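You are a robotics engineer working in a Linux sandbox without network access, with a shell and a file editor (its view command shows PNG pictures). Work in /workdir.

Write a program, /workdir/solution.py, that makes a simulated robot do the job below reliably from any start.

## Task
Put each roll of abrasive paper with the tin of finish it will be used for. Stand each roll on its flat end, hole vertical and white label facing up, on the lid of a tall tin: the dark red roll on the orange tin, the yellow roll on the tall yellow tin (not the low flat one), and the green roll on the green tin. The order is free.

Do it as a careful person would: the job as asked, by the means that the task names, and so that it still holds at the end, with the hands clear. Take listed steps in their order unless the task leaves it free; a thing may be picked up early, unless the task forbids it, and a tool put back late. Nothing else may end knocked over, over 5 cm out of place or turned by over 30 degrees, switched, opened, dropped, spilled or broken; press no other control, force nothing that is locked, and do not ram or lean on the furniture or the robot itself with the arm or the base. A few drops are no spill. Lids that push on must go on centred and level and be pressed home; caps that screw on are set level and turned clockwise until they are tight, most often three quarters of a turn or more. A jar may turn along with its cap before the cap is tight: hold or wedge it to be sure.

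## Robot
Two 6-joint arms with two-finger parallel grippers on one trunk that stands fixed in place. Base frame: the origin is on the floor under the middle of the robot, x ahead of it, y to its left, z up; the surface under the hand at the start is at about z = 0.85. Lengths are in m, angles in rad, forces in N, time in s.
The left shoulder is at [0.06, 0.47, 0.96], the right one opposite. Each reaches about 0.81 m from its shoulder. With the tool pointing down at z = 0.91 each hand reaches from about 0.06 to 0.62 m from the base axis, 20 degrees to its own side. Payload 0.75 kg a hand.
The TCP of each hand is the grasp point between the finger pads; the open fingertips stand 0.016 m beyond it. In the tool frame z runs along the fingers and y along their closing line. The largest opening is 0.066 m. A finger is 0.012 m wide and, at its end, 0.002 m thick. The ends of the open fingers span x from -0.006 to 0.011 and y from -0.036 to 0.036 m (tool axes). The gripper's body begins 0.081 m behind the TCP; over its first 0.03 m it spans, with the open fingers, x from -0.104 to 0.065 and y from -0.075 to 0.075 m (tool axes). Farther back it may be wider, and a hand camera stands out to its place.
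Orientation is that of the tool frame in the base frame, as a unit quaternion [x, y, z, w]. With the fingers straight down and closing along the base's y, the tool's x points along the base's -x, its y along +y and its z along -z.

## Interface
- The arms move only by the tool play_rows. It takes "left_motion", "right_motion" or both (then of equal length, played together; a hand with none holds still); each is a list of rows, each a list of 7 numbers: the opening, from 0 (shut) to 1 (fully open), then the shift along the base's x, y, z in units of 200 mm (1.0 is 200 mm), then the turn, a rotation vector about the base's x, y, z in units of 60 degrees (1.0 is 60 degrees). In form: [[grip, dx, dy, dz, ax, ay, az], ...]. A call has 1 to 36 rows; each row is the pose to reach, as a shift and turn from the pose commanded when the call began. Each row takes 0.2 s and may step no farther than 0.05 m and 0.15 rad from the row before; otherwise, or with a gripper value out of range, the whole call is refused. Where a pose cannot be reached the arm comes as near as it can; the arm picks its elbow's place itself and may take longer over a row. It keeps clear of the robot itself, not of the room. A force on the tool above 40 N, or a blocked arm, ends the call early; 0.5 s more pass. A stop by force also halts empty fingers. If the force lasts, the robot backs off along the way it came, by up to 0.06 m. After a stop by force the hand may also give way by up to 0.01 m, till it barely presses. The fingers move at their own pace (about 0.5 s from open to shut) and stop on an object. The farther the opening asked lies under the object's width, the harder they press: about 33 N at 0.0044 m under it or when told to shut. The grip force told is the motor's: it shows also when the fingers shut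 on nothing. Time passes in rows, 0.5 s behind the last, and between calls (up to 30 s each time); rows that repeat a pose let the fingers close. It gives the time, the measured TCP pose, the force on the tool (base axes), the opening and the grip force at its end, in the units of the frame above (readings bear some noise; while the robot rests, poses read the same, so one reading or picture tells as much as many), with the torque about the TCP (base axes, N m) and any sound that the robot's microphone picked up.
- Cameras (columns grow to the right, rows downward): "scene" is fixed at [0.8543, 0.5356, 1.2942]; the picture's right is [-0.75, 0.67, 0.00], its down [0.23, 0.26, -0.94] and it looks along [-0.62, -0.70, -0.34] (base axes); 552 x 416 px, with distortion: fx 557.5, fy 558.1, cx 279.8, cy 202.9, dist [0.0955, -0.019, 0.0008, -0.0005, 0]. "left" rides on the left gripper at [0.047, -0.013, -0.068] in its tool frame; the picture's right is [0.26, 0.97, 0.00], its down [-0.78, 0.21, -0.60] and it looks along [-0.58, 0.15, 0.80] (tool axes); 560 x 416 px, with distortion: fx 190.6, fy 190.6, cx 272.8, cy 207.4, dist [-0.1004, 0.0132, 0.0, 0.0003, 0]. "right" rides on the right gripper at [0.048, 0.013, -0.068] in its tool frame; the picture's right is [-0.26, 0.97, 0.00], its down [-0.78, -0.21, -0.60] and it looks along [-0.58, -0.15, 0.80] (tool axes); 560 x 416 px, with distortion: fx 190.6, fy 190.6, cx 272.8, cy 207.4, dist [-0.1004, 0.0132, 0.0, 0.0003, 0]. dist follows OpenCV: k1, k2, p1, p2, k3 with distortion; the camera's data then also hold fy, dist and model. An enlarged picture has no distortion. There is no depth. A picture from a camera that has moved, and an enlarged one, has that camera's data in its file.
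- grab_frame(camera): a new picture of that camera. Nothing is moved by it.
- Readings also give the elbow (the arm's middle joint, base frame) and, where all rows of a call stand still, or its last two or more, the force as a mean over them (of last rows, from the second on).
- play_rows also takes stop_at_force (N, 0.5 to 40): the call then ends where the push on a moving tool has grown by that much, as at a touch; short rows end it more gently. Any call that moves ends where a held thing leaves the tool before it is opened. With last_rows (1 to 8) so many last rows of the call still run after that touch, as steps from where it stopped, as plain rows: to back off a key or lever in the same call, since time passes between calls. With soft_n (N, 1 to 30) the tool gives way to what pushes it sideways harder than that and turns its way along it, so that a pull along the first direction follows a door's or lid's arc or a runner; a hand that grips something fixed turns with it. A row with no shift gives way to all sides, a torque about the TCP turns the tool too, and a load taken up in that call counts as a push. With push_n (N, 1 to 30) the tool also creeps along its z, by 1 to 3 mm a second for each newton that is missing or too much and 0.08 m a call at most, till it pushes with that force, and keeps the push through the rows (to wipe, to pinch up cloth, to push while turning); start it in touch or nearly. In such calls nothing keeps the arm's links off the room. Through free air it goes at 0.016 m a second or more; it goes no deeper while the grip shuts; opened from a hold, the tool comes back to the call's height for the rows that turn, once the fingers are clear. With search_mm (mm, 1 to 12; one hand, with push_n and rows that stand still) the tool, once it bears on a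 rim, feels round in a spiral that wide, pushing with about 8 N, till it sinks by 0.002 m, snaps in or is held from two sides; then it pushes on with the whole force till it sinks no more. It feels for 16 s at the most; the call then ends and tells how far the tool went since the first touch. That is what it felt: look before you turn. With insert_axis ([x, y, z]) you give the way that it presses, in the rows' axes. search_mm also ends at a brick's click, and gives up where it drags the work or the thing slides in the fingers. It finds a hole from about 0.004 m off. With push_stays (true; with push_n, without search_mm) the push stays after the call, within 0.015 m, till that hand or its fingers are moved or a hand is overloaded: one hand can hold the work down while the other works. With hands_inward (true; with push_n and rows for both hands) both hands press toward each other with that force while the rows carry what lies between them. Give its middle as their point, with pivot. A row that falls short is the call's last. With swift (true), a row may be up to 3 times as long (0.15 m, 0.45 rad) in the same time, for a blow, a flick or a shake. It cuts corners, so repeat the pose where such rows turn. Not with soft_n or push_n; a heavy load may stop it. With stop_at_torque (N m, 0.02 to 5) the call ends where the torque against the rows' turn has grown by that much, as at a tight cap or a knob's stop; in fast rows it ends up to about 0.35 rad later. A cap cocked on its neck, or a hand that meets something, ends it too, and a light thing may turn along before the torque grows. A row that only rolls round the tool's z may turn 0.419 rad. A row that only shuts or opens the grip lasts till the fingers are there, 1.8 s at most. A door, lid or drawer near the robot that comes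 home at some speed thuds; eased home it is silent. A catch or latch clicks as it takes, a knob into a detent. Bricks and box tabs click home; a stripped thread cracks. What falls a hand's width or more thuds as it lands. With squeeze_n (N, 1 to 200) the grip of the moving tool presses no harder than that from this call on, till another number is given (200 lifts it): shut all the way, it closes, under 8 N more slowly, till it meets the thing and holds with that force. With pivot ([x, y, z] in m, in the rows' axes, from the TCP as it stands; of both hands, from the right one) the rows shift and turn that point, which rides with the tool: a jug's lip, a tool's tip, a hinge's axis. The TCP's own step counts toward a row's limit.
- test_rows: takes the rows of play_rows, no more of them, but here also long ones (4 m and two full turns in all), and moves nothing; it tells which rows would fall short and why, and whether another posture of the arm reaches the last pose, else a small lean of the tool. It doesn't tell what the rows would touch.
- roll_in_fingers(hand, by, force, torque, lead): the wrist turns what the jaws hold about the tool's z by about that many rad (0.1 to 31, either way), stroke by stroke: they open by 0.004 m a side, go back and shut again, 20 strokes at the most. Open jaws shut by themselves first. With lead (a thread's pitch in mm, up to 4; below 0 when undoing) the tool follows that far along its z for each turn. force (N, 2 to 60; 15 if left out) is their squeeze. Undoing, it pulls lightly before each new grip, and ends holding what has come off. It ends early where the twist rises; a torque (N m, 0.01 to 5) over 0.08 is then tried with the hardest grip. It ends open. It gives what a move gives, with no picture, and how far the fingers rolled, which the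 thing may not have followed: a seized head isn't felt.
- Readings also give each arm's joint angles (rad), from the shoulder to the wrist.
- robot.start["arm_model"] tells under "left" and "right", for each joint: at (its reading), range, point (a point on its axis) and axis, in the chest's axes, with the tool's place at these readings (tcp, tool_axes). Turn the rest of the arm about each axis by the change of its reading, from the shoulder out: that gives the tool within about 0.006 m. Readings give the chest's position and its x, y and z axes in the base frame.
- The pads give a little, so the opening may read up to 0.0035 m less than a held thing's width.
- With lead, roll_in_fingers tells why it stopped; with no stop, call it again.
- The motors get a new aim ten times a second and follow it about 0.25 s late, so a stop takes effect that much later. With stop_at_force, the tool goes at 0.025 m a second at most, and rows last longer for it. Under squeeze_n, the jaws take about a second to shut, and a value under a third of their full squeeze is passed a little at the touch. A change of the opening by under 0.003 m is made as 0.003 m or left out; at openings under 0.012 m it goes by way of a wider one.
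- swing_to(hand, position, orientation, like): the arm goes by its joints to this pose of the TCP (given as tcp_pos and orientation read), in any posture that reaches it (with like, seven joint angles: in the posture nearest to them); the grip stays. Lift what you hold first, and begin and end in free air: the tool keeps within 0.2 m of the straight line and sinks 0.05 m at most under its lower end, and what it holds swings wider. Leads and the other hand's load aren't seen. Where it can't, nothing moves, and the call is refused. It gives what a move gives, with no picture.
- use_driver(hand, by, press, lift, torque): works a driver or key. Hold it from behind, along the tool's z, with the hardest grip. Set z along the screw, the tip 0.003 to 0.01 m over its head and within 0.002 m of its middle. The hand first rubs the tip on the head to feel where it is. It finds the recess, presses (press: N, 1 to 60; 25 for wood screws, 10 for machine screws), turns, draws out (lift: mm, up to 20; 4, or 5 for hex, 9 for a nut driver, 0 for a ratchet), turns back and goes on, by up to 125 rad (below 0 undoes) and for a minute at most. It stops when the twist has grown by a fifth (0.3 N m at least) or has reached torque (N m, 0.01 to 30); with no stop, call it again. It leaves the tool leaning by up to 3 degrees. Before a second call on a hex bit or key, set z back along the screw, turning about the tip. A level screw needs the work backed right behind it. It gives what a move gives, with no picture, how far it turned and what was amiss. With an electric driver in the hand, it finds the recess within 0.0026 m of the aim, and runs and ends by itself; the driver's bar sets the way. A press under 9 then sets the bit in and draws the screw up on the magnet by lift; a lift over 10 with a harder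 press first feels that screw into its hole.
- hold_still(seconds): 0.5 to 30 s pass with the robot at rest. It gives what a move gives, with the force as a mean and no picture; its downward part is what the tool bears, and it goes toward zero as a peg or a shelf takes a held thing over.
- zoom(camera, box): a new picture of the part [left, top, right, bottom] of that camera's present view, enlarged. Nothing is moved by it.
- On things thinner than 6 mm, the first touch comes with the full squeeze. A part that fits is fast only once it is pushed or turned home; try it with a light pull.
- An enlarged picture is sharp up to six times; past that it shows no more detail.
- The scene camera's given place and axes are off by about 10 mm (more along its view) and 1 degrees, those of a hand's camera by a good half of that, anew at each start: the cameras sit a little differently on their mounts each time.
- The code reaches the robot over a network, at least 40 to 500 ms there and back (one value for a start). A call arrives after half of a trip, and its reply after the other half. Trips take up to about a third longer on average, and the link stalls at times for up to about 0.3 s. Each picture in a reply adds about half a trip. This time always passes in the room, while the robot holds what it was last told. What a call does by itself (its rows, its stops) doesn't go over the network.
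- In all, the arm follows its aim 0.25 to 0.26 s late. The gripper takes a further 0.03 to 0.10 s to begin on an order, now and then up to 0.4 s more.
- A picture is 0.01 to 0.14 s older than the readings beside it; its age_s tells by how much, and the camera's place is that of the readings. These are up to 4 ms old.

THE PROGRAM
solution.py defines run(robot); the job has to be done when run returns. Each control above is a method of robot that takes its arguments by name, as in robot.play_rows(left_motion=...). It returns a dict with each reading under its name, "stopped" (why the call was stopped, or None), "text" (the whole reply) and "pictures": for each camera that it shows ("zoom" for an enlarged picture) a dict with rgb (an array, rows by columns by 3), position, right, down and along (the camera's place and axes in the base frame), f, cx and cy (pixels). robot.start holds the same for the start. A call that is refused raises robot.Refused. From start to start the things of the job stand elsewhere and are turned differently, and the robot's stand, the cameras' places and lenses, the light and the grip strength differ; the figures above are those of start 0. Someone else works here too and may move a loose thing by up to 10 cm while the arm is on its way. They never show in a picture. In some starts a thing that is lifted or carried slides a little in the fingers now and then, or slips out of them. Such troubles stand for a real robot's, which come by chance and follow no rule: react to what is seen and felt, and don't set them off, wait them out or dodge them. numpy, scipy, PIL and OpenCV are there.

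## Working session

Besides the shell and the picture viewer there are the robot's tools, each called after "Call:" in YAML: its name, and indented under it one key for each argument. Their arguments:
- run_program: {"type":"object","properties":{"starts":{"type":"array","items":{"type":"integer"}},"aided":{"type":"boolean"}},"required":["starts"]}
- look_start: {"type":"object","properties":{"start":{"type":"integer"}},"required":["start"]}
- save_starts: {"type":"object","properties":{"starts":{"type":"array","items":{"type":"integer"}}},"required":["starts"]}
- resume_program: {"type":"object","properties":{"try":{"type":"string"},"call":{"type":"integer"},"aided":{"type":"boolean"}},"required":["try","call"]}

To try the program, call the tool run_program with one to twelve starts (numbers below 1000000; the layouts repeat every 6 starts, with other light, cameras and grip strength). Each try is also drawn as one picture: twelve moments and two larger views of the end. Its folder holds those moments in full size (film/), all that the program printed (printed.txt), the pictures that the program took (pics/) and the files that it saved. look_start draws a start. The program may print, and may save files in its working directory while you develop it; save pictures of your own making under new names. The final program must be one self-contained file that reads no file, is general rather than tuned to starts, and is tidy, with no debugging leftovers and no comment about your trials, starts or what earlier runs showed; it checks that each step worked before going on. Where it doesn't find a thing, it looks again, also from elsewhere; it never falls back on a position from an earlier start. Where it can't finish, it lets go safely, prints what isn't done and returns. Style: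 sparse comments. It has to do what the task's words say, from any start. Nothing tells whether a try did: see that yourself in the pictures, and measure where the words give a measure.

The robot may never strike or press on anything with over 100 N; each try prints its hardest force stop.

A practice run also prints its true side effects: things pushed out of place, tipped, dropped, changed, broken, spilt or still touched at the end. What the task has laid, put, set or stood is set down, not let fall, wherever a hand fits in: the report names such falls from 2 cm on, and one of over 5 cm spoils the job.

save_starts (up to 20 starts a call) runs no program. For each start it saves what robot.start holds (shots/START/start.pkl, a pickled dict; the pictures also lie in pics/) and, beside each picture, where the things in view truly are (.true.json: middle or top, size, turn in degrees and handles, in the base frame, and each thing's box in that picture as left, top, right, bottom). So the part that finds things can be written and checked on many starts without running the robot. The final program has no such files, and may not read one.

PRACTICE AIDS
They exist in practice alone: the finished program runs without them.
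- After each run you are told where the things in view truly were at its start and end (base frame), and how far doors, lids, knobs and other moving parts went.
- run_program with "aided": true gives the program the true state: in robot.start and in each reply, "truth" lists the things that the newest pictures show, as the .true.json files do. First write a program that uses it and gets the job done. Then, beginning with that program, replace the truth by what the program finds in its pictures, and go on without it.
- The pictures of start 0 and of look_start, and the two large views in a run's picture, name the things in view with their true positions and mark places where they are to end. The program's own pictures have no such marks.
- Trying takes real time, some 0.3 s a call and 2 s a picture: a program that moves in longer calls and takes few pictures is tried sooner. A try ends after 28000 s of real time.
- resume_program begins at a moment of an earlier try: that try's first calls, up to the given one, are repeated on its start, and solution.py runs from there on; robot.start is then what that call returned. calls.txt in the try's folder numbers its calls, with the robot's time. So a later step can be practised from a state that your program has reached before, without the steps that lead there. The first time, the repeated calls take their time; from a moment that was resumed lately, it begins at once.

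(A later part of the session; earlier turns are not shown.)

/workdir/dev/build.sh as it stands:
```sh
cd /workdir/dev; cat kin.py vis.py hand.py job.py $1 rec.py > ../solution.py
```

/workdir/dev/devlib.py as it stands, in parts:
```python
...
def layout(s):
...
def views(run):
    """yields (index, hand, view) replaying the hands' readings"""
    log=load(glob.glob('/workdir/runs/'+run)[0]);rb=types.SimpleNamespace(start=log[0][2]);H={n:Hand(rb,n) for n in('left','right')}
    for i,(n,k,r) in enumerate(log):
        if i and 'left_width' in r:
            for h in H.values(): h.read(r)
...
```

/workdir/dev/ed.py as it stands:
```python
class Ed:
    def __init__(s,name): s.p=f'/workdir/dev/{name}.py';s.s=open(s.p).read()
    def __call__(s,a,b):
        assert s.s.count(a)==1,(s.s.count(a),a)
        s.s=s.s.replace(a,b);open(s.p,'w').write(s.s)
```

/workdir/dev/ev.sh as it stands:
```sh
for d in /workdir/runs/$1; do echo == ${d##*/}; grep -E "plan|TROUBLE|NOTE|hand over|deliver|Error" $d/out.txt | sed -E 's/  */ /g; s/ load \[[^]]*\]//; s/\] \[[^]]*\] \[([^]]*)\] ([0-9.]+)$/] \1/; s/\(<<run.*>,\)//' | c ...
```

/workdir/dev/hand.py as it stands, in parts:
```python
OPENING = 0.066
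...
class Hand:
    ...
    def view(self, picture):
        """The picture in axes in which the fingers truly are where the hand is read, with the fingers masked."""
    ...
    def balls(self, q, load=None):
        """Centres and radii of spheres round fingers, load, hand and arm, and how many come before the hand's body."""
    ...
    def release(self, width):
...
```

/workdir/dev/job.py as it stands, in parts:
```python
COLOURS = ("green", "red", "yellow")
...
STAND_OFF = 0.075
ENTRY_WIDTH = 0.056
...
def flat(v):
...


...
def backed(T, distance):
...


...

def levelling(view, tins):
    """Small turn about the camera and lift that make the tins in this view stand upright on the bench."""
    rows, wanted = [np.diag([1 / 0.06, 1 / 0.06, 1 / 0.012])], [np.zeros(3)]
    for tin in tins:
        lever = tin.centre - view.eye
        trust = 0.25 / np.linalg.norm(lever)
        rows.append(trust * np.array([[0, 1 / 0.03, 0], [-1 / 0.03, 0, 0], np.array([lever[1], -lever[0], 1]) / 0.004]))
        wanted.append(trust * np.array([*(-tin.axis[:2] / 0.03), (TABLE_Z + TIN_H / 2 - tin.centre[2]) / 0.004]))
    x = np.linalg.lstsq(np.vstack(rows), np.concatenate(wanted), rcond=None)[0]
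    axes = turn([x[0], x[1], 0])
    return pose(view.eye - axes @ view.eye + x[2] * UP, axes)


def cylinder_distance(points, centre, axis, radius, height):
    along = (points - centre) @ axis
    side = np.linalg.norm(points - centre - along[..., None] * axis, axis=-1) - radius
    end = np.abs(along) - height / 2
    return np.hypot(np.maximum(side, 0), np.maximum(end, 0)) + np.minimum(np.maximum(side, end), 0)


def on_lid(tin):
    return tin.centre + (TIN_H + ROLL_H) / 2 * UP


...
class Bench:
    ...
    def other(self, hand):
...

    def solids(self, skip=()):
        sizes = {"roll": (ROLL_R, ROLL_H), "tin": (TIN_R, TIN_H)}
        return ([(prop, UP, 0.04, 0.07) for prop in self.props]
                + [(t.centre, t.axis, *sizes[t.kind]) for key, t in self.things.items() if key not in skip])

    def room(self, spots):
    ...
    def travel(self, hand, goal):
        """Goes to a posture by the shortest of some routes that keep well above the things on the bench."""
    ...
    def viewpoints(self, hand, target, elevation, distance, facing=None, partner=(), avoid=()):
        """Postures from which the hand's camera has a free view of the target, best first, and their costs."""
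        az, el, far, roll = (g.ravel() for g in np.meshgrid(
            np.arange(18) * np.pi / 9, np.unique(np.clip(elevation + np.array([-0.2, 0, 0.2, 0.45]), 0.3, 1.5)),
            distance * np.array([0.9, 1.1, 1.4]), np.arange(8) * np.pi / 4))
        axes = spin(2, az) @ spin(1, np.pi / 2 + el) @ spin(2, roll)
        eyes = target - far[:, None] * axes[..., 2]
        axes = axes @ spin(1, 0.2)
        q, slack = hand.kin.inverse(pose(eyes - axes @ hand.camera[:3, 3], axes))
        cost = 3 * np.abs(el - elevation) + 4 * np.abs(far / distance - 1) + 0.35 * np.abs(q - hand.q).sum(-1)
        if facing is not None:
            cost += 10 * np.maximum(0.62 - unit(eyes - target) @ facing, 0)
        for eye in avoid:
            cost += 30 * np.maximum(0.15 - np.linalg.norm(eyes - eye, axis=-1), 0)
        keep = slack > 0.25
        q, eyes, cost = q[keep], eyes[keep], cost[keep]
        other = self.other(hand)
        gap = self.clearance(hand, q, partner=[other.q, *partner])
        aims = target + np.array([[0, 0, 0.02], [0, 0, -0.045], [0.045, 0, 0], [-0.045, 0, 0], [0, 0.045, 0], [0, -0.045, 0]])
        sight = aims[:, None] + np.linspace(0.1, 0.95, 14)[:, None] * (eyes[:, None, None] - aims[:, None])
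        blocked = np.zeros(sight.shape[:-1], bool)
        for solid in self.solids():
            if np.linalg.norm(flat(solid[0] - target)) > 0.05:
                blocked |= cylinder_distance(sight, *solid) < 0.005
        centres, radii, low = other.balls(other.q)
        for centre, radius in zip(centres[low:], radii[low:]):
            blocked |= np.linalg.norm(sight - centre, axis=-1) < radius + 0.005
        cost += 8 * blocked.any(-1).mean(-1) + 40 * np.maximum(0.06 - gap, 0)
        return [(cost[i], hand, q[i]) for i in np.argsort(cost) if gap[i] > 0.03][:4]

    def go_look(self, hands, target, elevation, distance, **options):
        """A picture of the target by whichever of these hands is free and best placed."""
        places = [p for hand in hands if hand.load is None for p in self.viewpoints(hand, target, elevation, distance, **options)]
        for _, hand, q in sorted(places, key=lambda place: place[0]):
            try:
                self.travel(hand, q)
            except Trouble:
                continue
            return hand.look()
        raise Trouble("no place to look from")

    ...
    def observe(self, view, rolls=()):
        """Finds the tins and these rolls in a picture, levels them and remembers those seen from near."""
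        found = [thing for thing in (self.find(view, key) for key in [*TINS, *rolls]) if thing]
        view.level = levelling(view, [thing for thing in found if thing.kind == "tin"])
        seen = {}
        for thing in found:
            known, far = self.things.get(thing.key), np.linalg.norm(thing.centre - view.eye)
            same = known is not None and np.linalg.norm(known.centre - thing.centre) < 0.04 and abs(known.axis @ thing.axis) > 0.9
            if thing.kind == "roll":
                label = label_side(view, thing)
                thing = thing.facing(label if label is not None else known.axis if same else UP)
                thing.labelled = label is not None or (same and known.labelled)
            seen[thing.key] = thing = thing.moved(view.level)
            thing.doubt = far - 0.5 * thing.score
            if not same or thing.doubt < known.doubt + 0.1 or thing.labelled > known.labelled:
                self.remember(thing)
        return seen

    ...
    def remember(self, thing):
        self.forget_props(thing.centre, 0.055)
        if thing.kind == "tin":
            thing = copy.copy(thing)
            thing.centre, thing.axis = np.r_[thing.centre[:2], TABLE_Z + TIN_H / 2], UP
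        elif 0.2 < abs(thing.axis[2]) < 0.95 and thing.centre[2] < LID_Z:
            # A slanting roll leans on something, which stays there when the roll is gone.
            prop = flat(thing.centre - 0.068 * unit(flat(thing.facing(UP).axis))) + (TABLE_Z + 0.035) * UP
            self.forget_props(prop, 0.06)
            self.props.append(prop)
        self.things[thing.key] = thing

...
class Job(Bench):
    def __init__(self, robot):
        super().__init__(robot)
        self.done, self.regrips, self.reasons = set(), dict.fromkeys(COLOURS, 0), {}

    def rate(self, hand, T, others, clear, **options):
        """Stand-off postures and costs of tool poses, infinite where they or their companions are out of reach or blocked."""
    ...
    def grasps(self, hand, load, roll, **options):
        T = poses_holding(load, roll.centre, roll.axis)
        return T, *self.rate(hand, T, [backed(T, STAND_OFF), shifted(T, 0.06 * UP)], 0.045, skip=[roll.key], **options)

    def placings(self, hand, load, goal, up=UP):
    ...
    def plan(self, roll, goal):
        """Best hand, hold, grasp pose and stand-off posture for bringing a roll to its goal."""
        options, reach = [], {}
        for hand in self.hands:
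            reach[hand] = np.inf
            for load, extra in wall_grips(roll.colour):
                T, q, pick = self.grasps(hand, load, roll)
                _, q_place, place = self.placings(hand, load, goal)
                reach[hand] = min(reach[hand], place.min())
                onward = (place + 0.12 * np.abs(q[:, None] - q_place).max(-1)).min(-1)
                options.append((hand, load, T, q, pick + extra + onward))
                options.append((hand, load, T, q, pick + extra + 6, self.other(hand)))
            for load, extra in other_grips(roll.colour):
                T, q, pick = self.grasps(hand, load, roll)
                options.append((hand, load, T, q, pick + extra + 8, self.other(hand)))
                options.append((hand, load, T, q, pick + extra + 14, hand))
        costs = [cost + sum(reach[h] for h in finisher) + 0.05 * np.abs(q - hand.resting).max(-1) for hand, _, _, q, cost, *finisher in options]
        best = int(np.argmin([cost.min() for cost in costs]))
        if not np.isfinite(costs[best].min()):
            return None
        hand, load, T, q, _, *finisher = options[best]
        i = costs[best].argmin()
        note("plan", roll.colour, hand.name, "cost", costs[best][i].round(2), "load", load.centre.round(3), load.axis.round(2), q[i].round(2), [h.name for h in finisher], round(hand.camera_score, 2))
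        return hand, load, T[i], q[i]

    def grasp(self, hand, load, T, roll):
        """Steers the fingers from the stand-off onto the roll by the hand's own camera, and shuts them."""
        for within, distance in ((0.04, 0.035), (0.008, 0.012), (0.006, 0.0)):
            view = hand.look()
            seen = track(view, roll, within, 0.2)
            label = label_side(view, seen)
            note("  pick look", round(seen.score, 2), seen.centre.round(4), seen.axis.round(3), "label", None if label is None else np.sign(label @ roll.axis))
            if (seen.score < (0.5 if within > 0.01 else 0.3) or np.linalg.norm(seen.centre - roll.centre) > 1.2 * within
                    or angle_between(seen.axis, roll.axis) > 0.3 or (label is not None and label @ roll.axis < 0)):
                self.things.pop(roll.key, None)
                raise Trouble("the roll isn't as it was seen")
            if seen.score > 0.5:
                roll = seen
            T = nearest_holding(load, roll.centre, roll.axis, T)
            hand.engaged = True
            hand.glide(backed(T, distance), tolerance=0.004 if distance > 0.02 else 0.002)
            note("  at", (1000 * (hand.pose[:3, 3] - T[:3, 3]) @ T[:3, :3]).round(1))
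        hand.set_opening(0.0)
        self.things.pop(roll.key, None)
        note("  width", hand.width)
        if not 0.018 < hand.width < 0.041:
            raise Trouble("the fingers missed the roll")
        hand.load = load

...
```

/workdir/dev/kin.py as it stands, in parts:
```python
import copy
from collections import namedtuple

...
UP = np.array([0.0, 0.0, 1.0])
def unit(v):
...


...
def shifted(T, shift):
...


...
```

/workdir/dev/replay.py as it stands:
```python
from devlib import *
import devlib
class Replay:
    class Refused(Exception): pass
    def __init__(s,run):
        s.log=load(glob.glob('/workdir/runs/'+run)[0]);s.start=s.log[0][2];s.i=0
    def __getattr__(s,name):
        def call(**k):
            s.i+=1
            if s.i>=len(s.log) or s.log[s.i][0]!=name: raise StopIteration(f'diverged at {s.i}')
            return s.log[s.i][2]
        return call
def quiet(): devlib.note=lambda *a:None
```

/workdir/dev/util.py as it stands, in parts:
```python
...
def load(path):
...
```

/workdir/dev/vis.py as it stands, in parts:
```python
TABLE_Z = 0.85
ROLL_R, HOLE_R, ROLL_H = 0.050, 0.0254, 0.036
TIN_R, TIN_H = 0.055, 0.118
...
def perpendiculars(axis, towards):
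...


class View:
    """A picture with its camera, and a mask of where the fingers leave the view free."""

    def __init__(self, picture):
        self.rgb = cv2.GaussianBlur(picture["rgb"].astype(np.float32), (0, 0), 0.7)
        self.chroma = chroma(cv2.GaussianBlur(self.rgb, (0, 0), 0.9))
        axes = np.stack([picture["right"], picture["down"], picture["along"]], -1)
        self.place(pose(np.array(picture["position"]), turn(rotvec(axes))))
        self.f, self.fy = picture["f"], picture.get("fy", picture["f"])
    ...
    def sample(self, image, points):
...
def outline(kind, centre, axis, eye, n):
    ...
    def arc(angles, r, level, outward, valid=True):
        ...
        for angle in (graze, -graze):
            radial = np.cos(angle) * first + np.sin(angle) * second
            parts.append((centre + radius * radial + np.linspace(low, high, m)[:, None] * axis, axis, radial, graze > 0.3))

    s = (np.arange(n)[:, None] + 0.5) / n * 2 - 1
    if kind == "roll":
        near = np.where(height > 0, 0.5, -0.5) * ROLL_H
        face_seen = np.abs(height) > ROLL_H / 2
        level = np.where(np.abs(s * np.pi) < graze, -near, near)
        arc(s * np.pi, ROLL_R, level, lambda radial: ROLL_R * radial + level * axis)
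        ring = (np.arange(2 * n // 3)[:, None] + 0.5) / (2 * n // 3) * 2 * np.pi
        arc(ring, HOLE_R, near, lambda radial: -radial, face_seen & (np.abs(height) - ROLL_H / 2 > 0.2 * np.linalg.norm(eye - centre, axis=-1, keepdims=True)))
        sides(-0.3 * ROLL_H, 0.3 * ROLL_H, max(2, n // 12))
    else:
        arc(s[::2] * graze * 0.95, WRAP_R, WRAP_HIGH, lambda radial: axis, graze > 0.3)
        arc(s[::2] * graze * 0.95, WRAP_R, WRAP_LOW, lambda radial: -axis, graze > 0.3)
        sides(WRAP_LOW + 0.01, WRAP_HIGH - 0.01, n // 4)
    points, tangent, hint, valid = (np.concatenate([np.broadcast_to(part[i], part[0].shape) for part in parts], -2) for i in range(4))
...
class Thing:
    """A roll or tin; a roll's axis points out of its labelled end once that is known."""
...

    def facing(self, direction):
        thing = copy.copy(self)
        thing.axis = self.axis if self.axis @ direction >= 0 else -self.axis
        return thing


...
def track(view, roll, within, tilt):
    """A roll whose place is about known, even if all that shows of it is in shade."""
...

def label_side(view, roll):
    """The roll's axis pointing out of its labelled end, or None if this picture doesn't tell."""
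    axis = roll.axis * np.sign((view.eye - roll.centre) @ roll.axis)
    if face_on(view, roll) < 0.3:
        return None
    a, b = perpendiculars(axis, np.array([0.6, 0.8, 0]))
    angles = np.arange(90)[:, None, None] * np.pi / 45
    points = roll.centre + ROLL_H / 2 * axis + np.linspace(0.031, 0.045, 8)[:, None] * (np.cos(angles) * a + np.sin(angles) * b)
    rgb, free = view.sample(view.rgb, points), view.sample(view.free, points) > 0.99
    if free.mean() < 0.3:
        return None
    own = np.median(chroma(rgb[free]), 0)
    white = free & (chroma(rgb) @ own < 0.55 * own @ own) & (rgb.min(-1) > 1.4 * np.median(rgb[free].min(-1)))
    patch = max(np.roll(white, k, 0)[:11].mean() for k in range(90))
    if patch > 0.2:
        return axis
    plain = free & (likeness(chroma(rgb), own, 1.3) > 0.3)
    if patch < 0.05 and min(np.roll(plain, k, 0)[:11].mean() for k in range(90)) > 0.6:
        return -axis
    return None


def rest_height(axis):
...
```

View /workdir/view/a.png

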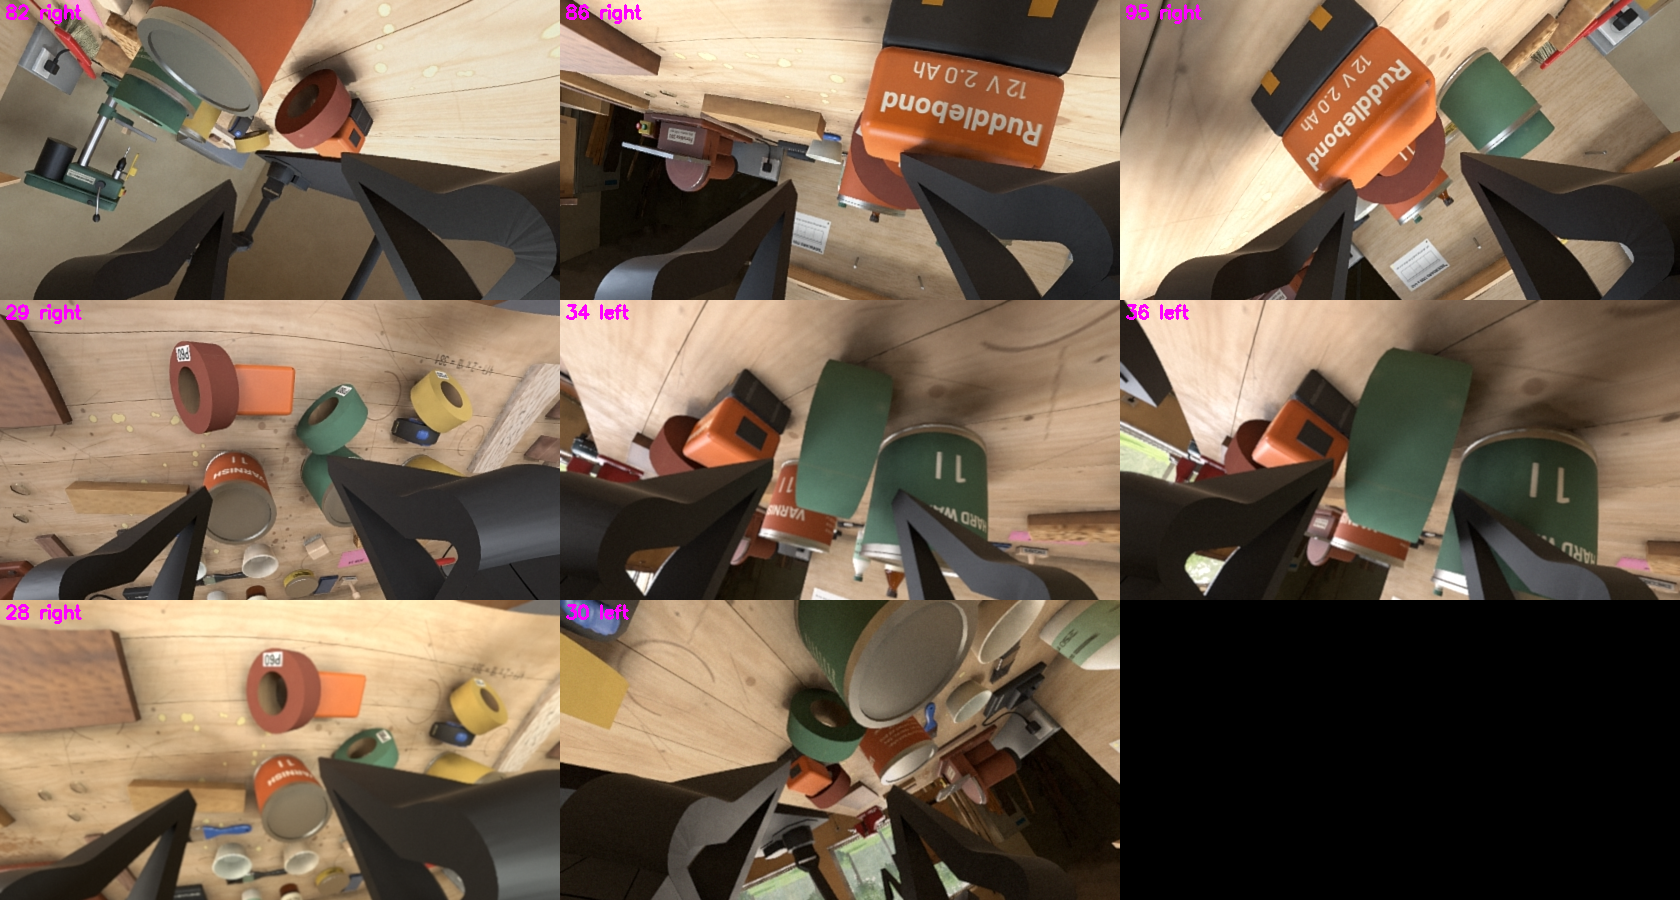

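```bash
cd /workdir && python3 - <<'EOF'
import sys;sys.path.insert(0,'/workdir/dev')
from ed import Ed
v=Ed('vis');j=Ed('job');k=Ed('kin')
v('''        level = np.where(np.abs(s * np.pi) < graze, -near, near)
        arc(s * np.pi, ROLL_R, level,''','''        front = np.abs(s * np.pi) < graze
        level = np.where(front, -near, near)
        folded = (np.sign(s) - s) * np.pi * graze / (np.pi - graze)
        arc(np.where(front | face_seen, s * np.pi, folded), ROLL_R, level,''')
s=j.s;a=s.index("def cylinder_distance");b=s.index("def on_lid")
cyl=s[a:b];j(cyl,"")
v("class View:",cyl+'''def hidden(eyes, points, solids):
    """Whether any of these cylinders lies between the points and the eyes."""
    lines = points[..., None, :] + np.linspace(0.08, 0.95, 14)[:, None] * (eyes - points)[..., None, :]
    blocked = np.zeros(lines.shape[:-2], bool)
    for solid in solids:
        blocked |= (cylinder_distance(lines, *solid) < 0.005).any(-1)
    return blocked


class View:''')
v("def label_side(view, roll):","def label_side(view, roll, solids):")
v('''    rgb, free = view.sample(view.rgb, points), view.sample(view.free, points) > 0.99
''','''    rgb = view.sample(view.rgb, points)
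    free = (view.sample(view.free, points) > 0.99) & ~hidden(view.eye, points, solids)
''')
j("label = label_side(view, thing)","label = label_side(view, thing, [tin.solid() for tin in found if tin.kind == \"tin\"] + self.solids([thing.key]))")
j("label = label_side(view, seen)","label = label_side(view, seen, self.solids([roll.key]))")
v('''    def facing(self, direction):''','''    def solid(self):
        return (self.centre, self.axis) + ((ROLL_R, ROLL_H) if self.kind == "roll" else (TIN_R, TIN_H))

    def facing(self, direction):''')
j('''        sizes = {"roll": (ROLL_R, ROLL_H), "tin": (TIN_R, TIN_H)}
        return ([(prop, UP, 0.04, 0.07) for prop in self.props]
                + [(t.centre, t.axis, *sizes[t.kind]) for key, t in self.things.items() if key not in skip])
''','''        return [(prop, UP, 0.04, 0.07) for prop in self.props] + [thing.solid() for key, thing in self.things.items() if key not in skip]
''')
s=j.s;a=s.index("        aims = target + np.array");b=s.index("        return [(cost[i], hand, q[i])")
j(s[a:b],'''        aims = target + np.array([[0, 0, 0.02], [0, 0, -0.045], [0.045, 0, 0], [-0.045, 0, 0], [0, 0.045, 0], [0, -0.045, 0]])
        centres, radii, low = other.balls(other.q)
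        solids = [(centre, UP, 0.9 * radius, 1.8 * radius) for centre, radius in zip(centres[low:], radii[low:])]
        solids += [solid for solid in self.solids() if np.linalg.norm(flat(solid[0] - target)) > 0.05]
        cost += 8 * hidden(eyes[:, None], aims, solids).mean(-1) + 40 * np.maximum(0.06 - gap, 0)
''')
j('''        return T, *self.rate(hand, T, [backed(T, STAND_OFF), shifted(T, 0.06 * UP)], 0.045, skip=[roll.key], **options)
''','''        q, cost = self.rate(hand, T, [backed(T, STAND_OFF), shifted(T, 0.06 * UP)], 0.045, skip=[roll.key], **options)
        ok = np.isfinite(cost)
        eyes = (backed(T[ok], STAND_OFF) @ hand.camera)[:, None, :3, 3]
        a, b = perpendiculars(roll.axis, np.array([0.6, 0.8, 0]))
        rim = roll.centre + 0.04 * np.array([a, b, -a, -b]) + 0.02 * unit(eyes - roll.centre)
        cost[ok] += 12 * np.maximum(hidden(eyes, rim, self.solids([roll.key])).mean(-1) - 0.2, 0)
        return T, q, cost
''')
j('''        if thing.kind == "tin":
            thing = copy.copy(thing)
            thing.centre, thing.axis = np.r_[thing.centre[:2], TABLE_Z + TIN_H / 2], UP
        elif 0.2 <''','''        thing = copy.copy(thing)
        if thing.kind == "tin":
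            thing.centre, thing.axis = np.r_[thing.centre[:2], TABLE_Z + TIN_H / 2], UP
        else:
            thing.centre = np.r_[thing.centre[:2], max(thing.centre[2], TABLE_Z + rest_height(thing.axis) - 0.004)]
        if thing.kind == "roll" and 0.2 <''')
j('''        self.done, self.regrips, self.reasons = set(), dict.fromkeys(COLOURS, 0), {}
''','''        self.done, self.reasons, self.regrips, self.failed_grips = set(), {}, Counter(), Counter()
''')
j('''        costs = [cost + sum(reach[h] for h in finisher) + 0.05 * np.abs(q - hand.resting).max(-1) for hand, _, _, q, cost, *finisher in options]
''','''        costs = [cost + sum(reach[h] for h in finisher) + 0.05 * np.abs(q - hand.resting).max(-1) + 3 * self.failed_grips[grip_kind(load)]
                 for hand, load, _, q, cost, *finisher in options]
''')
j('''        self.travel(hand, q)
        self.grasp(hand, load, T, self.things[load.key])
''','''        self.failed_grips[grip_kind(load)] += 1
        self.travel(hand, q)
        self.grasp(hand, load, T, self.things[load.key])
        self.failed_grips.clear()
''')
j('''def levelling(''','''def grip_kind(load):
    return load.colour, "across" if abs(load.axis[1]) > 0.7 else "label" if load.axis[2] < 0 else "plain"


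def levelling(''')
k("import namedtuple","import Counter, namedtuple")
EOF
cat > /tmp/e.py <<'EOF'
import sys;sys.path.insert(0,'/workdir/dev')
from replay import *
for i,h,v in views('014_start11'):
    if i in (32,34,36,46,48,50,60,62,66):
        t=Thing('roll','green',np.array([.44,-.083,.901]) if i<55 else np.array([.458,-.098,.902]),unit(np.array([-.72,-.69,0])))
        r=track(v,t,.012,.2);r2=track(v,t,.012,.05);print(i,round(r.score,2),r.centre,r.axis,round(r2.score,2),r2.centre,r2.axis)
L=layout(1)
for i,h,v in views('014_start1'):
    if i in (28,30):
        r=track(v,Thing('roll','green',np.array([.49,.004,.9]),unit(np.array([.75,.66,0]))),.03,.2)
        print(i,r.score,label_side(v,r,[]),label_side(v,r,[t.solid() for k,t in L.items() if k[0]=='tin']))
EOF
python3 /tmp/e.py; grep -n "axis\[" dev/job.py | cut -c1-170
```

```text
32 0.9 [ 0.4342 -0.0746  0.9047] [-0.6608 -0.7504  0.0162] 0.9 [ 0.4341 -0.0747  0.9047] [-0.6625 -0.7488  0.0176]
34 0.93 [ 0.4345 -0.0736  0.9046] [-0.6561 -0.7545  0.0139] 0.93 [ 0.4344 -0.0736  0.9047] [-0.6577 -0.7531  0.0151]
36 0.93 [ 0.4352 -0.0722  0.9043] [-0.6448 -0.7643  0.0093] 0.93 [ 0.4352 -0.0723  0.9043] [-0.6467 -0.7627  0.0107]
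46 0.88 [ 0.4343 -0.0743  0.9047] [-0.6592 -0.7519  0.0142] 0.88 [ 0.4342 -0.0744  0.9047] [-0.6613 -0.7499  0.0159]
48 0.94 [ 0.4344 -0.0733  0.9046] [-0.6551 -0.7555  0.0131] 0.94 [ 0.4344 -0.0734  0.9046] [-0.6563 -0.7544  0.014 ]
50 0.9 [ 0.4354 -0.0728  0.9042] [-0.6517 -0.7583  0.0136] 0.9 [ 0.4354 -0.0728  0.9043] [-0.6525 -0.7577  0.014 ]
60 0.93 [ 0.4528 -0.0908  0.9048] [-0.6555 -0.7551  0.0128] 0.75 [ 0.4578 -0.0984  0.9029] [-0.7136 -0.6977  0.0627]
62 0.93 [ 0.453  -0.0901  0.9052] [-0.6549 -0.7556  0.0132] 0.93 [ 0.4529 -0.0902  0.9052] [-0.658  -0.7529  0.0142]
66 0.95 [ 0.4536 -0.0896  0.9049] [-0.6541 -0.7563  0.0143] 0.95 [ 0.4535 -0.0897  0.905 ] [-0.6556 -0.755   0.0149]
28 0.7893921935696434 [-0.7753 -0.6307 -0.0333] [-0.7753 -0.6307 -0.0333]
30 0.680154475406834 [ 0.7485  0.6631 -0.0017] None
65:    return load.colour, "across" if abs(load.axis[1]) > 0.7 else "label" if load.axis[2] < 0 else "plain"
75:        wanted.append(trust * np.array([*(-tin.axis[:2] / 0.03), (TABLE_Z + TIN_H / 2 - tin.centre[2]) / 0.004]))
200:            possible = abs(best.centre[2] - TIN_H / 2 - TABLE_Z) < 0.05 and best.axis[2] > 0.97
237:        if thing.kind == "roll" and 0.2 < abs(thing.axis[2]) < 0.95 and thing.centre[2] < LID_Z:
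272:            end = roll.facing(UP).axis * (-1 if attempt % 2 and abs(roll.axis[2]) < 0.3 else 1)
384:        hand.grip = ENTRY_WIDTH / OPENING if abs(load.axis[1]) < 0.5 else 1.0
415:        giver.release(ENTRY_WIDTH if abs(giver.load.axis[1]) < 0.5 else OPENING)
518:        if hand.load.axis[2] > -0.5:
547:                if np.linalg.norm(miss - slide * ray) < 0.02 and abs(slide) < 0.035 and roll.axis[2] > 0.98:
597:        y, z = hand.load.axis[1:]
606:                return hand.release(OPENING if axis[1] else ENTRY_WIDTH)
```

```bash
cd /workdir && python3 - <<'EOF'
import sys;sys.path.insert(0,'/workdir/dev')
from ed import Ed
j=Ed('job')
j('''    return load.colour, "across" if abs(load.axis[1]) > 0.7 else "label" if load.axis[2] < 0 else "plain"
''','''    return "across" if abs(load.axis[1]) > 0.7 else "label" if load.axis[2] < 0 else "plain"


def entry_width(load):
    return OPENING if grip_kind(load) == "across" else ENTRY_WIDTH
''')
j("hand.grip = ENTRY_WIDTH / OPENING if abs(load.axis[1]) < 0.5 else 1.0","hand.grip = entry_width(load) / OPENING")
j("giver.release(ENTRY_WIDTH if abs(giver.load.axis[1]) < 0.5 else OPENING)","giver.release(entry_width(giver.load))")
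j("        if hand.load.axis[2] > -0.5:\n",'        if grip_kind(hand.load) != "label":\n')
j('''        y, z = hand.load.axis[1:]
        axis = np.array([0.0, np.sign(y), 0.0]) if abs(y) > abs(z) else -np.sign(z) * UP
''','''        axis = {"label": UP, "plain": -UP, "across": np.array([0.0, 1.0, 0.0])}[grip_kind(hand.load)]
''')
j("hand.release(OPENING if axis[1] else ENTRY_WIDTH)","hand.release(entry_width(hand.load))")
j('''        for _ in range(6):
            self.reasons[colour]''','''        self.failed_grips.clear()
        for _ in range(6):
            self.reasons[colour]''')
EOF
sh dev/build.sh exp3.py
```

```text
(no output)
```

Call:
run_program:
  starts: [9,11,7,8,15,16]
  aided: true

```text
start 9: the program ran to its end; ended at 299 s after 199 calls; force stops 0; side effects: abrasive roll was dropped, not set down; abrasive roll was dropped, not set down; picture: runs/015_start9/film.png
truly, at the start (base frame, m): abrasive roll middle [0.4, -0.195, 0.901], turned -90.0 degrees; varnish tin middle [0.599, -0.148, 0.909], turned -126.0 degrees; abrasive roll middle [0.394, 0.184, 0.899], turned -89.0 degrees; shellac tin middle [0.546, 0.261, 0.909], turned -102.0 degrees; abrasive roll middle [0.4, -0.045, 0.901], turned -90.0 degrees; hard wax oil tin middle [0.628, 0.025, 0.909], turned -179.0 degrees; tape measure middle [0.45, 0.18, 0.883], turned -90.0 degrees; battery pack middle [0.4, -0.12, 0.885], turned -90.0 degrees; ash board middle [0.43, 0.5, 0.86], turned 0.0 degrees; right dowel middle [0.62, 0.41, 0.898], slid to 0.0 (shut 0.0, open 0.014); oak rail middle [0.57, -0.35, 0.865], turned -97.0 degrees
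truly, at the end (base frame, m): abrasive roll middle [0.598, -0.149, 0.986], turned 118.0 degrees; varnish tin middle [0.599, -0.148, 0.909], turned -126.0 degrees; abrasive roll middle [0.55, 0.263, 0.986], turned 23.0 degrees; shellac tin middle [0.546, 0.261, 0.909], turned -102.0 degrees; abrasive roll middle [0.632, 0.03, 0.986], turned -139.0 degrees; hard wax oil tin middle [0.628, 0.025, 0.909], turned -179.0 degrees; ash board middle [0.43, 0.5, 0.86], turned 0.0 degrees; walnut board middle [0.38, -0.52, 0.861], turned -90.0 degrees; tape measure middle [0.45, 0.18, 0.883], turned -90.0 degrees; battery pack middle [0.396, -0.117, 0.885], turned -90.0 degrees; oak rail middle [0.57, -0.35, 0.865], turned -97.0 degrees; right dowel middle [0.62, 0.41, 0.898], slid to 0.0 (shut 0.0, open 0.014); dowelled rail middle [0.62, 0.48, 0.87], turned -90.0 degrees; left dowel middle [0.62, 0.55, 0.898], slid to 0.0 (shut 0.0, open 0.014)
truly, parts that move: right dowel slides from 0 (shut) to 14 (open) mm: 0 at the start, 0 to 0 on the way, 0 at the end; left dowel slides from 0 (shut) to 14 (open) mm: 0 at the start, 0 to 0 on the way, 0 at the end
cpu 22

start 11: the program ran to its end; ended at 259 s after 162 calls; force stops 0; side effects: abrasive roll was dropped, not set down; abrasive roll was let fall 8 cm into its place; picture: runs/015_start11/film.png
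truly, at the start (base frame, m): abrasive roll middle [0.4, -0.245, 0.901], turned -90.0 degrees; varnish tin middle [0.551, -0.212, 0.909], turned -99.0 degrees; abrasive roll middle [0.394, 0.134, 0.899], turned -89.0 degrees; shellac tin middle [0.563, 0.204, 0.909], turned 151.0 degrees; abrasive roll middle [0.4, -0.095, 0.901], turned -90.0 degrees; hard wax oil tin middle [0.538, -0.031, 0.909], turned -120.0 degrees; battery pack middle [0.4, -0.17, 0.885], turned -90.0 degrees; tape measure middle [0.45, 0.13, 0.883], turned -90.0 degrees; oak rail middle [0.57, -0.4, 0.865], turned -97.0 degrees; middle bench drawer middle [0.479, -0.075, 0.695], slid to 0.0 (shut 0.0, open 0.36)
truly, at the end (base frame, m): abrasive roll middle [0.551, -0.211, 0.986], turned 0.0 degrees; varnish tin middle [0.551, -0.212, 0.909], turned -99.0 degrees; abrasive roll middle [0.562, 0.207, 0.986], turned 8.0 degrees; shellac tin middle [0.563, 0.204, 0.909], turned 151.0 degrees; abrasive roll middle [0.539, -0.031, 0.986], turned -33.0 degrees; hard wax oil tin middle [0.538, -0.031, 0.909], turned -120.0 degrees; ash board middle [0.43, 0.45, 0.86], turned 0.0 degrees; battery pack middle [0.401, -0.171, 0.885], turned -91.0 degrees; walnut board middle [0.38, -0.57, 0.861], turned -90.0 degrees; ash offcut middle [0.315, 0.59, 0.862], turned -60.0 degrees; oak rail middle [0.57, -0.4, 0.865], turned -97.0 degrees; tape measure middle [0.45, 0.13, 0.883], turned -90.0 degrees; right dowel middle [0.62, 0.36, 0.898], slid to 0.0 (shut 0.0, open 0.014); walnut offcut middle [0.38, 0.62, 0.862], turned -90.0 degrees; left dowel middle [0.62, 0.5, 0.898], slid to 0.0 (shut 0.0, open 0.014); dowelled rail middle [0.62, 0.43, 0.87], turned -90.0 degrees
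truly, parts that move: middle bench drawer slides from 0 (shut) to 360 (open) mm: 0 at the start, 0 to 0 on the way, 0 at the end; right dowel slides from 0 (shut) to 14 (open) mm: 0 at the start, 0 to 0 on the way, 0 at the end; left dowel slides from 0 (shut) to 14 (open) mm: 0 at the start, 0 to 0 on the way, 0 at the end
cpu 21

start 7: the program ran to its end; ended at 280 s after 142 calls; force stops 0; side effects: none; picture: runs/015_start7/film.png
truly, at the start (base frame, m): abrasive roll middle [0.4, -0.145, 0.901], turned -90.0 degrees; varnish tin middle [0.557, -0.126, 0.909], turned -86.0 degrees; abrasive roll middle [0.394, 0.234, 0.899], turned -89.0 degrees; shellac tin middle [0.553, 0.286, 0.909], turned -172.0 degrees; abrasive roll middle [0.4, 0.005, 0.901], turned -90.0 degrees; hard wax oil tin middle [0.579, 0.075, 0.909], turned 32.0 degrees; tape measure middle [0.45, 0.23, 0.883], turned -90.0 degrees; battery pack middle [0.4, -0.07, 0.885], turned -90.0 degrees; ash board middle [0.43, 0.55, 0.86], turned 0.0 degrees; right dowel middle [0.62, 0.46, 0.898], slid to 0.0 (shut 0.0, open 0.014); oak rail middle [0.57, -0.3, 0.865], turned -97.0 degrees; sanding block middle [0.73, 0.25, 0.865], turned -73.0 degrees
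truly, at the end (base frame, m): abrasive roll middle [0.555, -0.124, 0.986], turned 11.0 degrees; varnish tin middle [0.557, -0.126, 0.909], turned -86.0 degrees; abrasive roll middle [0.554, 0.287, 0.986], turned 31.0 degrees; shellac tin middle [0.553, 0.286, 0.909], turned -172.0 degrees; abrasive roll middle [0.579, 0.073, 0.986], turned -134.0 degrees; hard wax oil tin middle [0.579, 0.075, 0.909], turned 32.0 degrees; walnut board middle [0.38, -0.47, 0.861], turned -90.0 degrees; tape measure middle [0.45, 0.23, 0.883], turned -90.0 degrees; ash board middle [0.43, 0.55, 0.86], turned 0.0 degrees; oak rail middle [0.57, -0.3, 0.865], turned -97.0 degrees; right dowel middle [0.62, 0.46, 0.898], slid to 0.0 (shut 0.0, open 0.014); battery pack middle [0.4, -0.071, 0.885], turned -90.0 degrees; ash offcut middle [0.315, 0.69, 0.862], turned -60.0 degrees; dowelled rail middle [0.62, 0.53, 0.87], turned -90.0 degrees
truly, parts that move: right dowel slides from 0 (shut) to 14 (open) mm: 0 at the start, 0 to 0 on the way, 0 at the end; left dowel slides from 0 (shut) to 14 (open) mm: 0 at the start, 0 to 0 on the way, 0 at the end
cpu 17

start 8: the program ran to its end; ended at 270 s after 161 calls; force stops 0; side effects: abrasive roll was let fall 4 cm into its place; picture: runs/015_start8/film.png
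truly, at the start (base frame, m): abrasive roll middle [0.35, -0.245, 0.901], turned -90.0 degrees; varnish tin middle [0.583, -0.201, 0.909], turned 4.0 degrees; abrasive roll middle [0.344, 0.134, 0.899], turned -89.0 degrees; shellac tin middle [0.533, 0.162, 0.909], turned -70.0 degrees; abrasive roll middle [0.35, -0.095, 0.901], turned -90.0 degrees; hard wax oil tin middle [0.502, -0.012, 0.909], turned -171.0 degrees; battery pack middle [0.35, -0.17, 0.885], turned -90.0 degrees; tape measure middle [0.4, 0.13, 0.883], turned -90.0 degrees; oak rail middle [0.52, -0.4, 0.865], turned -97.0 degrees; middle bench drawer middle [0.429, -0.075, 0.695], slid to 0.0 (shut 0.0, open 0.36); ash board middle [0.38, 0.45, 0.86], turned 0.0 degrees; glue brush middle [0.62, -0.38, 0.857], turned -90.0 degrees
truly, at the end (base frame, m): abrasive roll middle [0.584, -0.2, 0.986], turned -20.0 degrees; varnish tin middle [0.583, -0.201, 0.909], turned 4.0 degrees; abrasive roll middle [0.532, 0.161, 0.986], turned 8.0 degrees; shellac tin middle [0.533, 0.162, 0.909], turned -70.0 degrees; abrasive roll middle [0.504, 0.003, 0.986], turned -177.0 degrees; hard wax oil tin middle [0.502, -0.012, 0.909], turned -171.0 degrees; ash board middle [0.38, 0.45, 0.86], turned 0.0 degrees; battery pack middle [0.35, -0.169, 0.885], turned -90.0 degrees; oak rail middle [0.52, -0.4, 0.865], turned -97.0 degrees; right dowel middle [0.57, 0.36, 0.898], slid to 0.0 (shut 0.0, open 0.014); walnut board middle [0.33, -0.57, 0.861], turned -90.0 degrees; tape measure middle [0.4, 0.13, 0.883], turned -90.0 degrees; left dowel middle [0.57, 0.5, 0.898], slid to 0.0 (shut 0.0, open 0.014); ash offcut middle [0.265, 0.59, 0.862], turned -60.0 degrees; dowelled rail middle [0.57, 0.43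, 0.87], turned -90.0 degrees; glue brush middle [0.62, -0.38, 0.857], turned -90.0 degrees
truly, parts that move: middle bench drawer slides from 0 (shut) to 360 (open) mm: 0 at the start, 0 to 0 on the way, 0 at the end; right dowel slides from 0 (shut) to 14 (open) mm: 0 at the start, 0 to 0 on the way, 0 at the end; left dowel slides from 0 (shut) to 14 (open) mm: 0 at the start, 0 to 0 on the way, 0 at the end
cpu 22

start 15: the program ran to its end; ended at 364 s after 192 calls; force stops 0; side effects: none; picture: runs/015_start15/film.png
truly, at the start (base frame, m): abrasive roll middle [0.4, -0.195, 0.901], turned -90.0 degrees; varnish tin middle [0.599, -0.148, 0.909], turned -126.0 degrees; abrasive roll middle [0.394, 0.184, 0.899], turned -89.0 degrees; shellac tin middle [0.546, 0.261, 0.909], turned -102.0 degrees; abrasive roll middle [0.4, -0.045, 0.901], turned -90.0 degrees; hard wax oil tin middle [0.628, 0.025, 0.909], turned -179.0 degrees; battery pack middle [0.4, -0.12, 0.885], turned -90.0 degrees; tape measure middle [0.45, 0.18, 0.883], turned -90.0 degrees; ash board middle [0.43, 0.5, 0.86], turned 0.0 degrees; right dowel middle [0.62, 0.41, 0.898], slid to 0.0 (shut 0.0, open 0.014); oak rail middle [0.57, -0.35, 0.865], turned -97.0 degrees
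truly, at the end (base frame, m): abrasive roll middle [0.598, -0.151, 0.986], turned 37.0 degrees; varnish tin middle [0.599, -0.148, 0.909], turned -126.0 degrees; abrasive roll middle [0.548, 0.262, 0.986], turned 14.0 degrees; shellac tin middle [0.546, 0.261, 0.909], turned -102.0 degrees; abrasive roll middle [0.633, 0.031, 0.986], turned 112.0 degrees; hard wax oil tin middle [0.628, 0.025, 0.909], turned -179.0 degrees; ash board middle [0.43, 0.5, 0.86], turned 0.0 degrees; walnut board middle [0.38, -0.52, 0.861], turned -90.0 degrees; tape measure middle [0.45, 0.18, 0.883], turned -90.0 degrees; battery pack middle [0.4, -0.12, 0.885], turned -90.0 degrees; oak rail middle [0.57, -0.35, 0.865], turned -97.0 degrees; right dowel middle [0.62, 0.41, 0.898], slid to 0.0 (shut 0.0, open 0.014); ash offcut middle [0.315, 0.64, 0.862], turned -60.0 degrees; dowelled rail middle [0.62, 0.48, 0.87], turned -90.0 degrees; walnut offcut middle [0.38, 0.67, 0.862], turned -90.0 degrees; left dowel middle [0.62, 0.55, 0.898], slid to 0.0 (shut 0.0, open 0.014)
truly, parts that move: right dowel slides from 0 (shut) to 14 (open) mm: 0 at the start, 0 to 0 on the way, 0 at the end; middle bench drawer slides from 0 (shut) to 360 (open) mm: 0 at the start, 0 to 0 on the way, 0 at the end; left dowel slides from 0 (shut) to 14 (open) mm: 0 at the start, 0 to 0 on the way, 0 at the end
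cpu 25

start 16: the program ran to its end; ended at 244 s after 152 calls; force stops 0; side effects: none; picture: runs/015_start16/film.png
truly, at the start (base frame, m): abrasive roll middle [0.35, -0.245, 0.901], turned -90.0 degrees; varnish tin middle [0.496, -0.206, 0.909], turned 120.0 degrees; abrasive roll middle [0.344, 0.134, 0.899], turned -89.0 degrees; shellac tin middle [0.523, 0.168, 0.909], turned -144.0 degrees; abrasive roll middle [0.35, -0.095, 0.901], turned -90.0 degrees; hard wax oil tin middle [0.49, -0.031, 0.909], turned -60.0 degrees; battery pack middle [0.35, -0.17, 0.885], turned -90.0 degrees; tape measure middle [0.4, 0.13, 0.883], turned -90.0 degrees; oak rail middle [0.52, -0.4, 0.865], turned -97.0 degrees; glue brush middle [0.62, -0.38, 0.857], turned -90.0 degrees
truly, at the end (base frame, m): abrasive roll middle [0.495, -0.202, 0.986], turned -118.0 degrees; varnish tin middle [0.496, -0.206, 0.909], turned 120.0 degrees; abrasive roll middle [0.522, 0.169, 0.986], turned 25.0 degrees; shellac tin middle [0.523, 0.168, 0.909], turned -144.0 degrees; abrasive roll middle [0.487, -0.03, 0.986], turned -42.0 degrees; hard wax oil tin middle [0.49, -0.031, 0.909], turned -60.0 degrees; ash board middle [0.38, 0.45, 0.86], turned 0.0 degrees; battery pack middle [0.349, -0.174, 0.885], turned -93.0 degrees; oak rail middle [0.52, -0.4, 0.865], turned -97.0 degrees; right dowel middle [0.57, 0.36, 0.898], slid to 0.0 (shut 0.0, open 0.014); walnut board middle [0.33, -0.57, 0.861], turned -90.0 degrees; tape measure middle [0.4, 0.13, 0.883], turned -90.0 degrees; left dowel middle [0.57, 0.5, 0.898], slid to 0.0 (shut 0.0, open 0.014); dowelled rail middle [0.57, 0.43, 0.87], turned -90.0 degrees; glue brush middle [0.62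, -0.38, 0.857], turned -90.0 degrees; wood shaving middle [0.49, -0.6, 0.852], turned -128.0 degrees
truly, parts that move: middle bench drawer slides from 0 (shut) to 360 (open) mm: 0 at the start, 0 to 0 on the way, 0 at the end; right dowel slides from 0 (shut) to 14 (open) mm: 0 at the start, 0 to 0 on the way, 0 at the end; left dowel slides from 0 (shut) to 14 (open) mm: 0 at the start, 0 to 0 on the way, 0 at the end
cpu 21
```

```bash
cd /workdir && sh dev/ev.sh '015*' | grep -v "test drop\|deliver 0"
```

```text
== 015_start11
[6] plan green left cost 2.12 [ 0.52 0. -0.85] 
[23] NOTE dropped green 0.52 [ 0.442 -0.048 1.039] 0.0
[30] plan green right cost 9.33 [-0.3 -0. 0.96] 'left'
[41] hand over 1.69 [ 0.77 0.49 1.15 1.28 0.94 -0.96] [ 0.47 -0.17 2.26 2.19 0.88 2.2 ] [0.412 0.099 1.136]
[56] deliver 1.54 0.42
[77] plan red right cost 0.19 [ 0.3 0. -0.96] 
[90] NOTE dropped red 0.89 [ 0.532 -0.205 1.072] 0.0
[97] plan red right cost 0.09 [ 0.3 0. -0.96] 
[128] plan yellow left cost 0.31 [ 0.42 0. -0.91] 
== 015_start15
[8] plan green left cost 2.12 [ 0.52 0. -0.85] 
[22] NOTE dropped green 0.83 [0.563 0.038 1.078] 0.0
[27] plan green left cost 13.9 [-0.3 -0. 0.96] 'right'
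[37] hand over 1.76 [ 0.82 0.41 1.32 1.27 0.73 -1.51] [0.28 0.55 1.7 1.99 1.71 0.61] [ 0.456 -0.099 1.107]
[41] TROUBLE bring ('green',) the roll isn't as it was seen
[43] hand over 1.62 [ 0.81 0.51 1.45 1.81 1.33 -1.86] [ 1.3 -0.36 1.92 -0.87 0.8 -0.52] [ 0.324 -0.085 1.14 ]
[57] deliver 6.48 1.54
[79] plan green left cost 3.27 [ 0.52 0. -0.85] 
[89] deliver 1.97 1.93
[105] plan red right cost 0.77 [ 0.52 0. -0.85] 
[119] NOTE dropped red 0.02 [ 0.399 -0.187 0.966] 0.0
[126] plan red right cost 0.92 [ 0.52 0. -0.85] 
[155] plan yellow left cost 0.15 [ 0.3 0. -0.96] 
== 015_start16
[8] plan green left cost 1.06 [ 0.52 0. -0.85] 
[24] NOTE dropped green 0.33 [ 0.377 -0.053 1.054] 0.0
[31] plan green right cost 1.1 [ 0.42 0. -0.91] 
[64] plan red right cost 0.19 [ 0.3 0. -0.96] 
[78] NOTE dropped red 0.1 [ 0.356 -0.249 1.032] 0.0
[88] plan red right cost 2.35 [ 0.52 0. -0.85] 
[117] plan yellow left cost 0.17 [ 0.3 0. -0.96] 
== 015_start7
[6] plan green left cost 1.12 [ 0.52 0. -0.85] 
[20] NOTE dropped green 0.19 [0.406 0.009 1.04 ] 0.0
[25] plan green left cost 1.36 [ 0.52 0. -0.85] 
[54] plan red right cost 0.54 [ 0.52 0. -0.85] 
[68] NOTE dropped red 0.02 [ 0.403 -0.146 0.974] 0.0
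[75] plan red right cost 0.6 [ 0.52 0. -0.85] 
[103] plan yellow left cost 0.18 [ 0.3 0. -0.96] 
== 015_start8
[11] plan green left cost 1.05 [ 0.52 0. -0.85] 
[53] plan red right cost 0.35 [ 0.42 0. -0.91] 
[66] NOTE dropped red 0.06 [ 0.352 -0.248 0.99 ] 0.0
[75] plan red right cost 0.58 [ 0.42 0. -0.91] 
[104] plan yellow left cost 0.19 [ 0.3 0. -0.96] 
[118] NOTE dropped yellow 0.84 [0.509 0.165 1.049] 0.0
[123] plan yellow left cost 0.15 [ 0.3 0. -0.96] 
== 015_start9
[8] plan green left cost 2.14 [ 0.52 0. -0.85] 
[24] NOTE dropped green 0.13 [ 0.407 -0.04 1.03 ] 0.0
[29] plan green left cost 2.24 [ 0.52 0. -0.85] 
[41] deliver 1.76 1.62
[61] plan red right cost 0.77 [ 0.52 0. -0.85] 
[76] NOTE dropped red 0.67 [ 0.509 -0.144 1.047] 0.0
[83] plan red right cost 15.66 [0. 1. 0.] 'right'
[96] hand over 0.97 [ 0.98 0.14 1.47 -0.27 0.6 0.87] [0.51 0.18 1.47 1.28 1.04 0.45] [0.427 0.007 1.14 ]
[113] deliver inf 0.0
[133] plan red right cost 1.3 [ 0.3 0. -0.96] 
[161] plan yellow left cost 0.15 [ 0.3 0. -0.96] 
```

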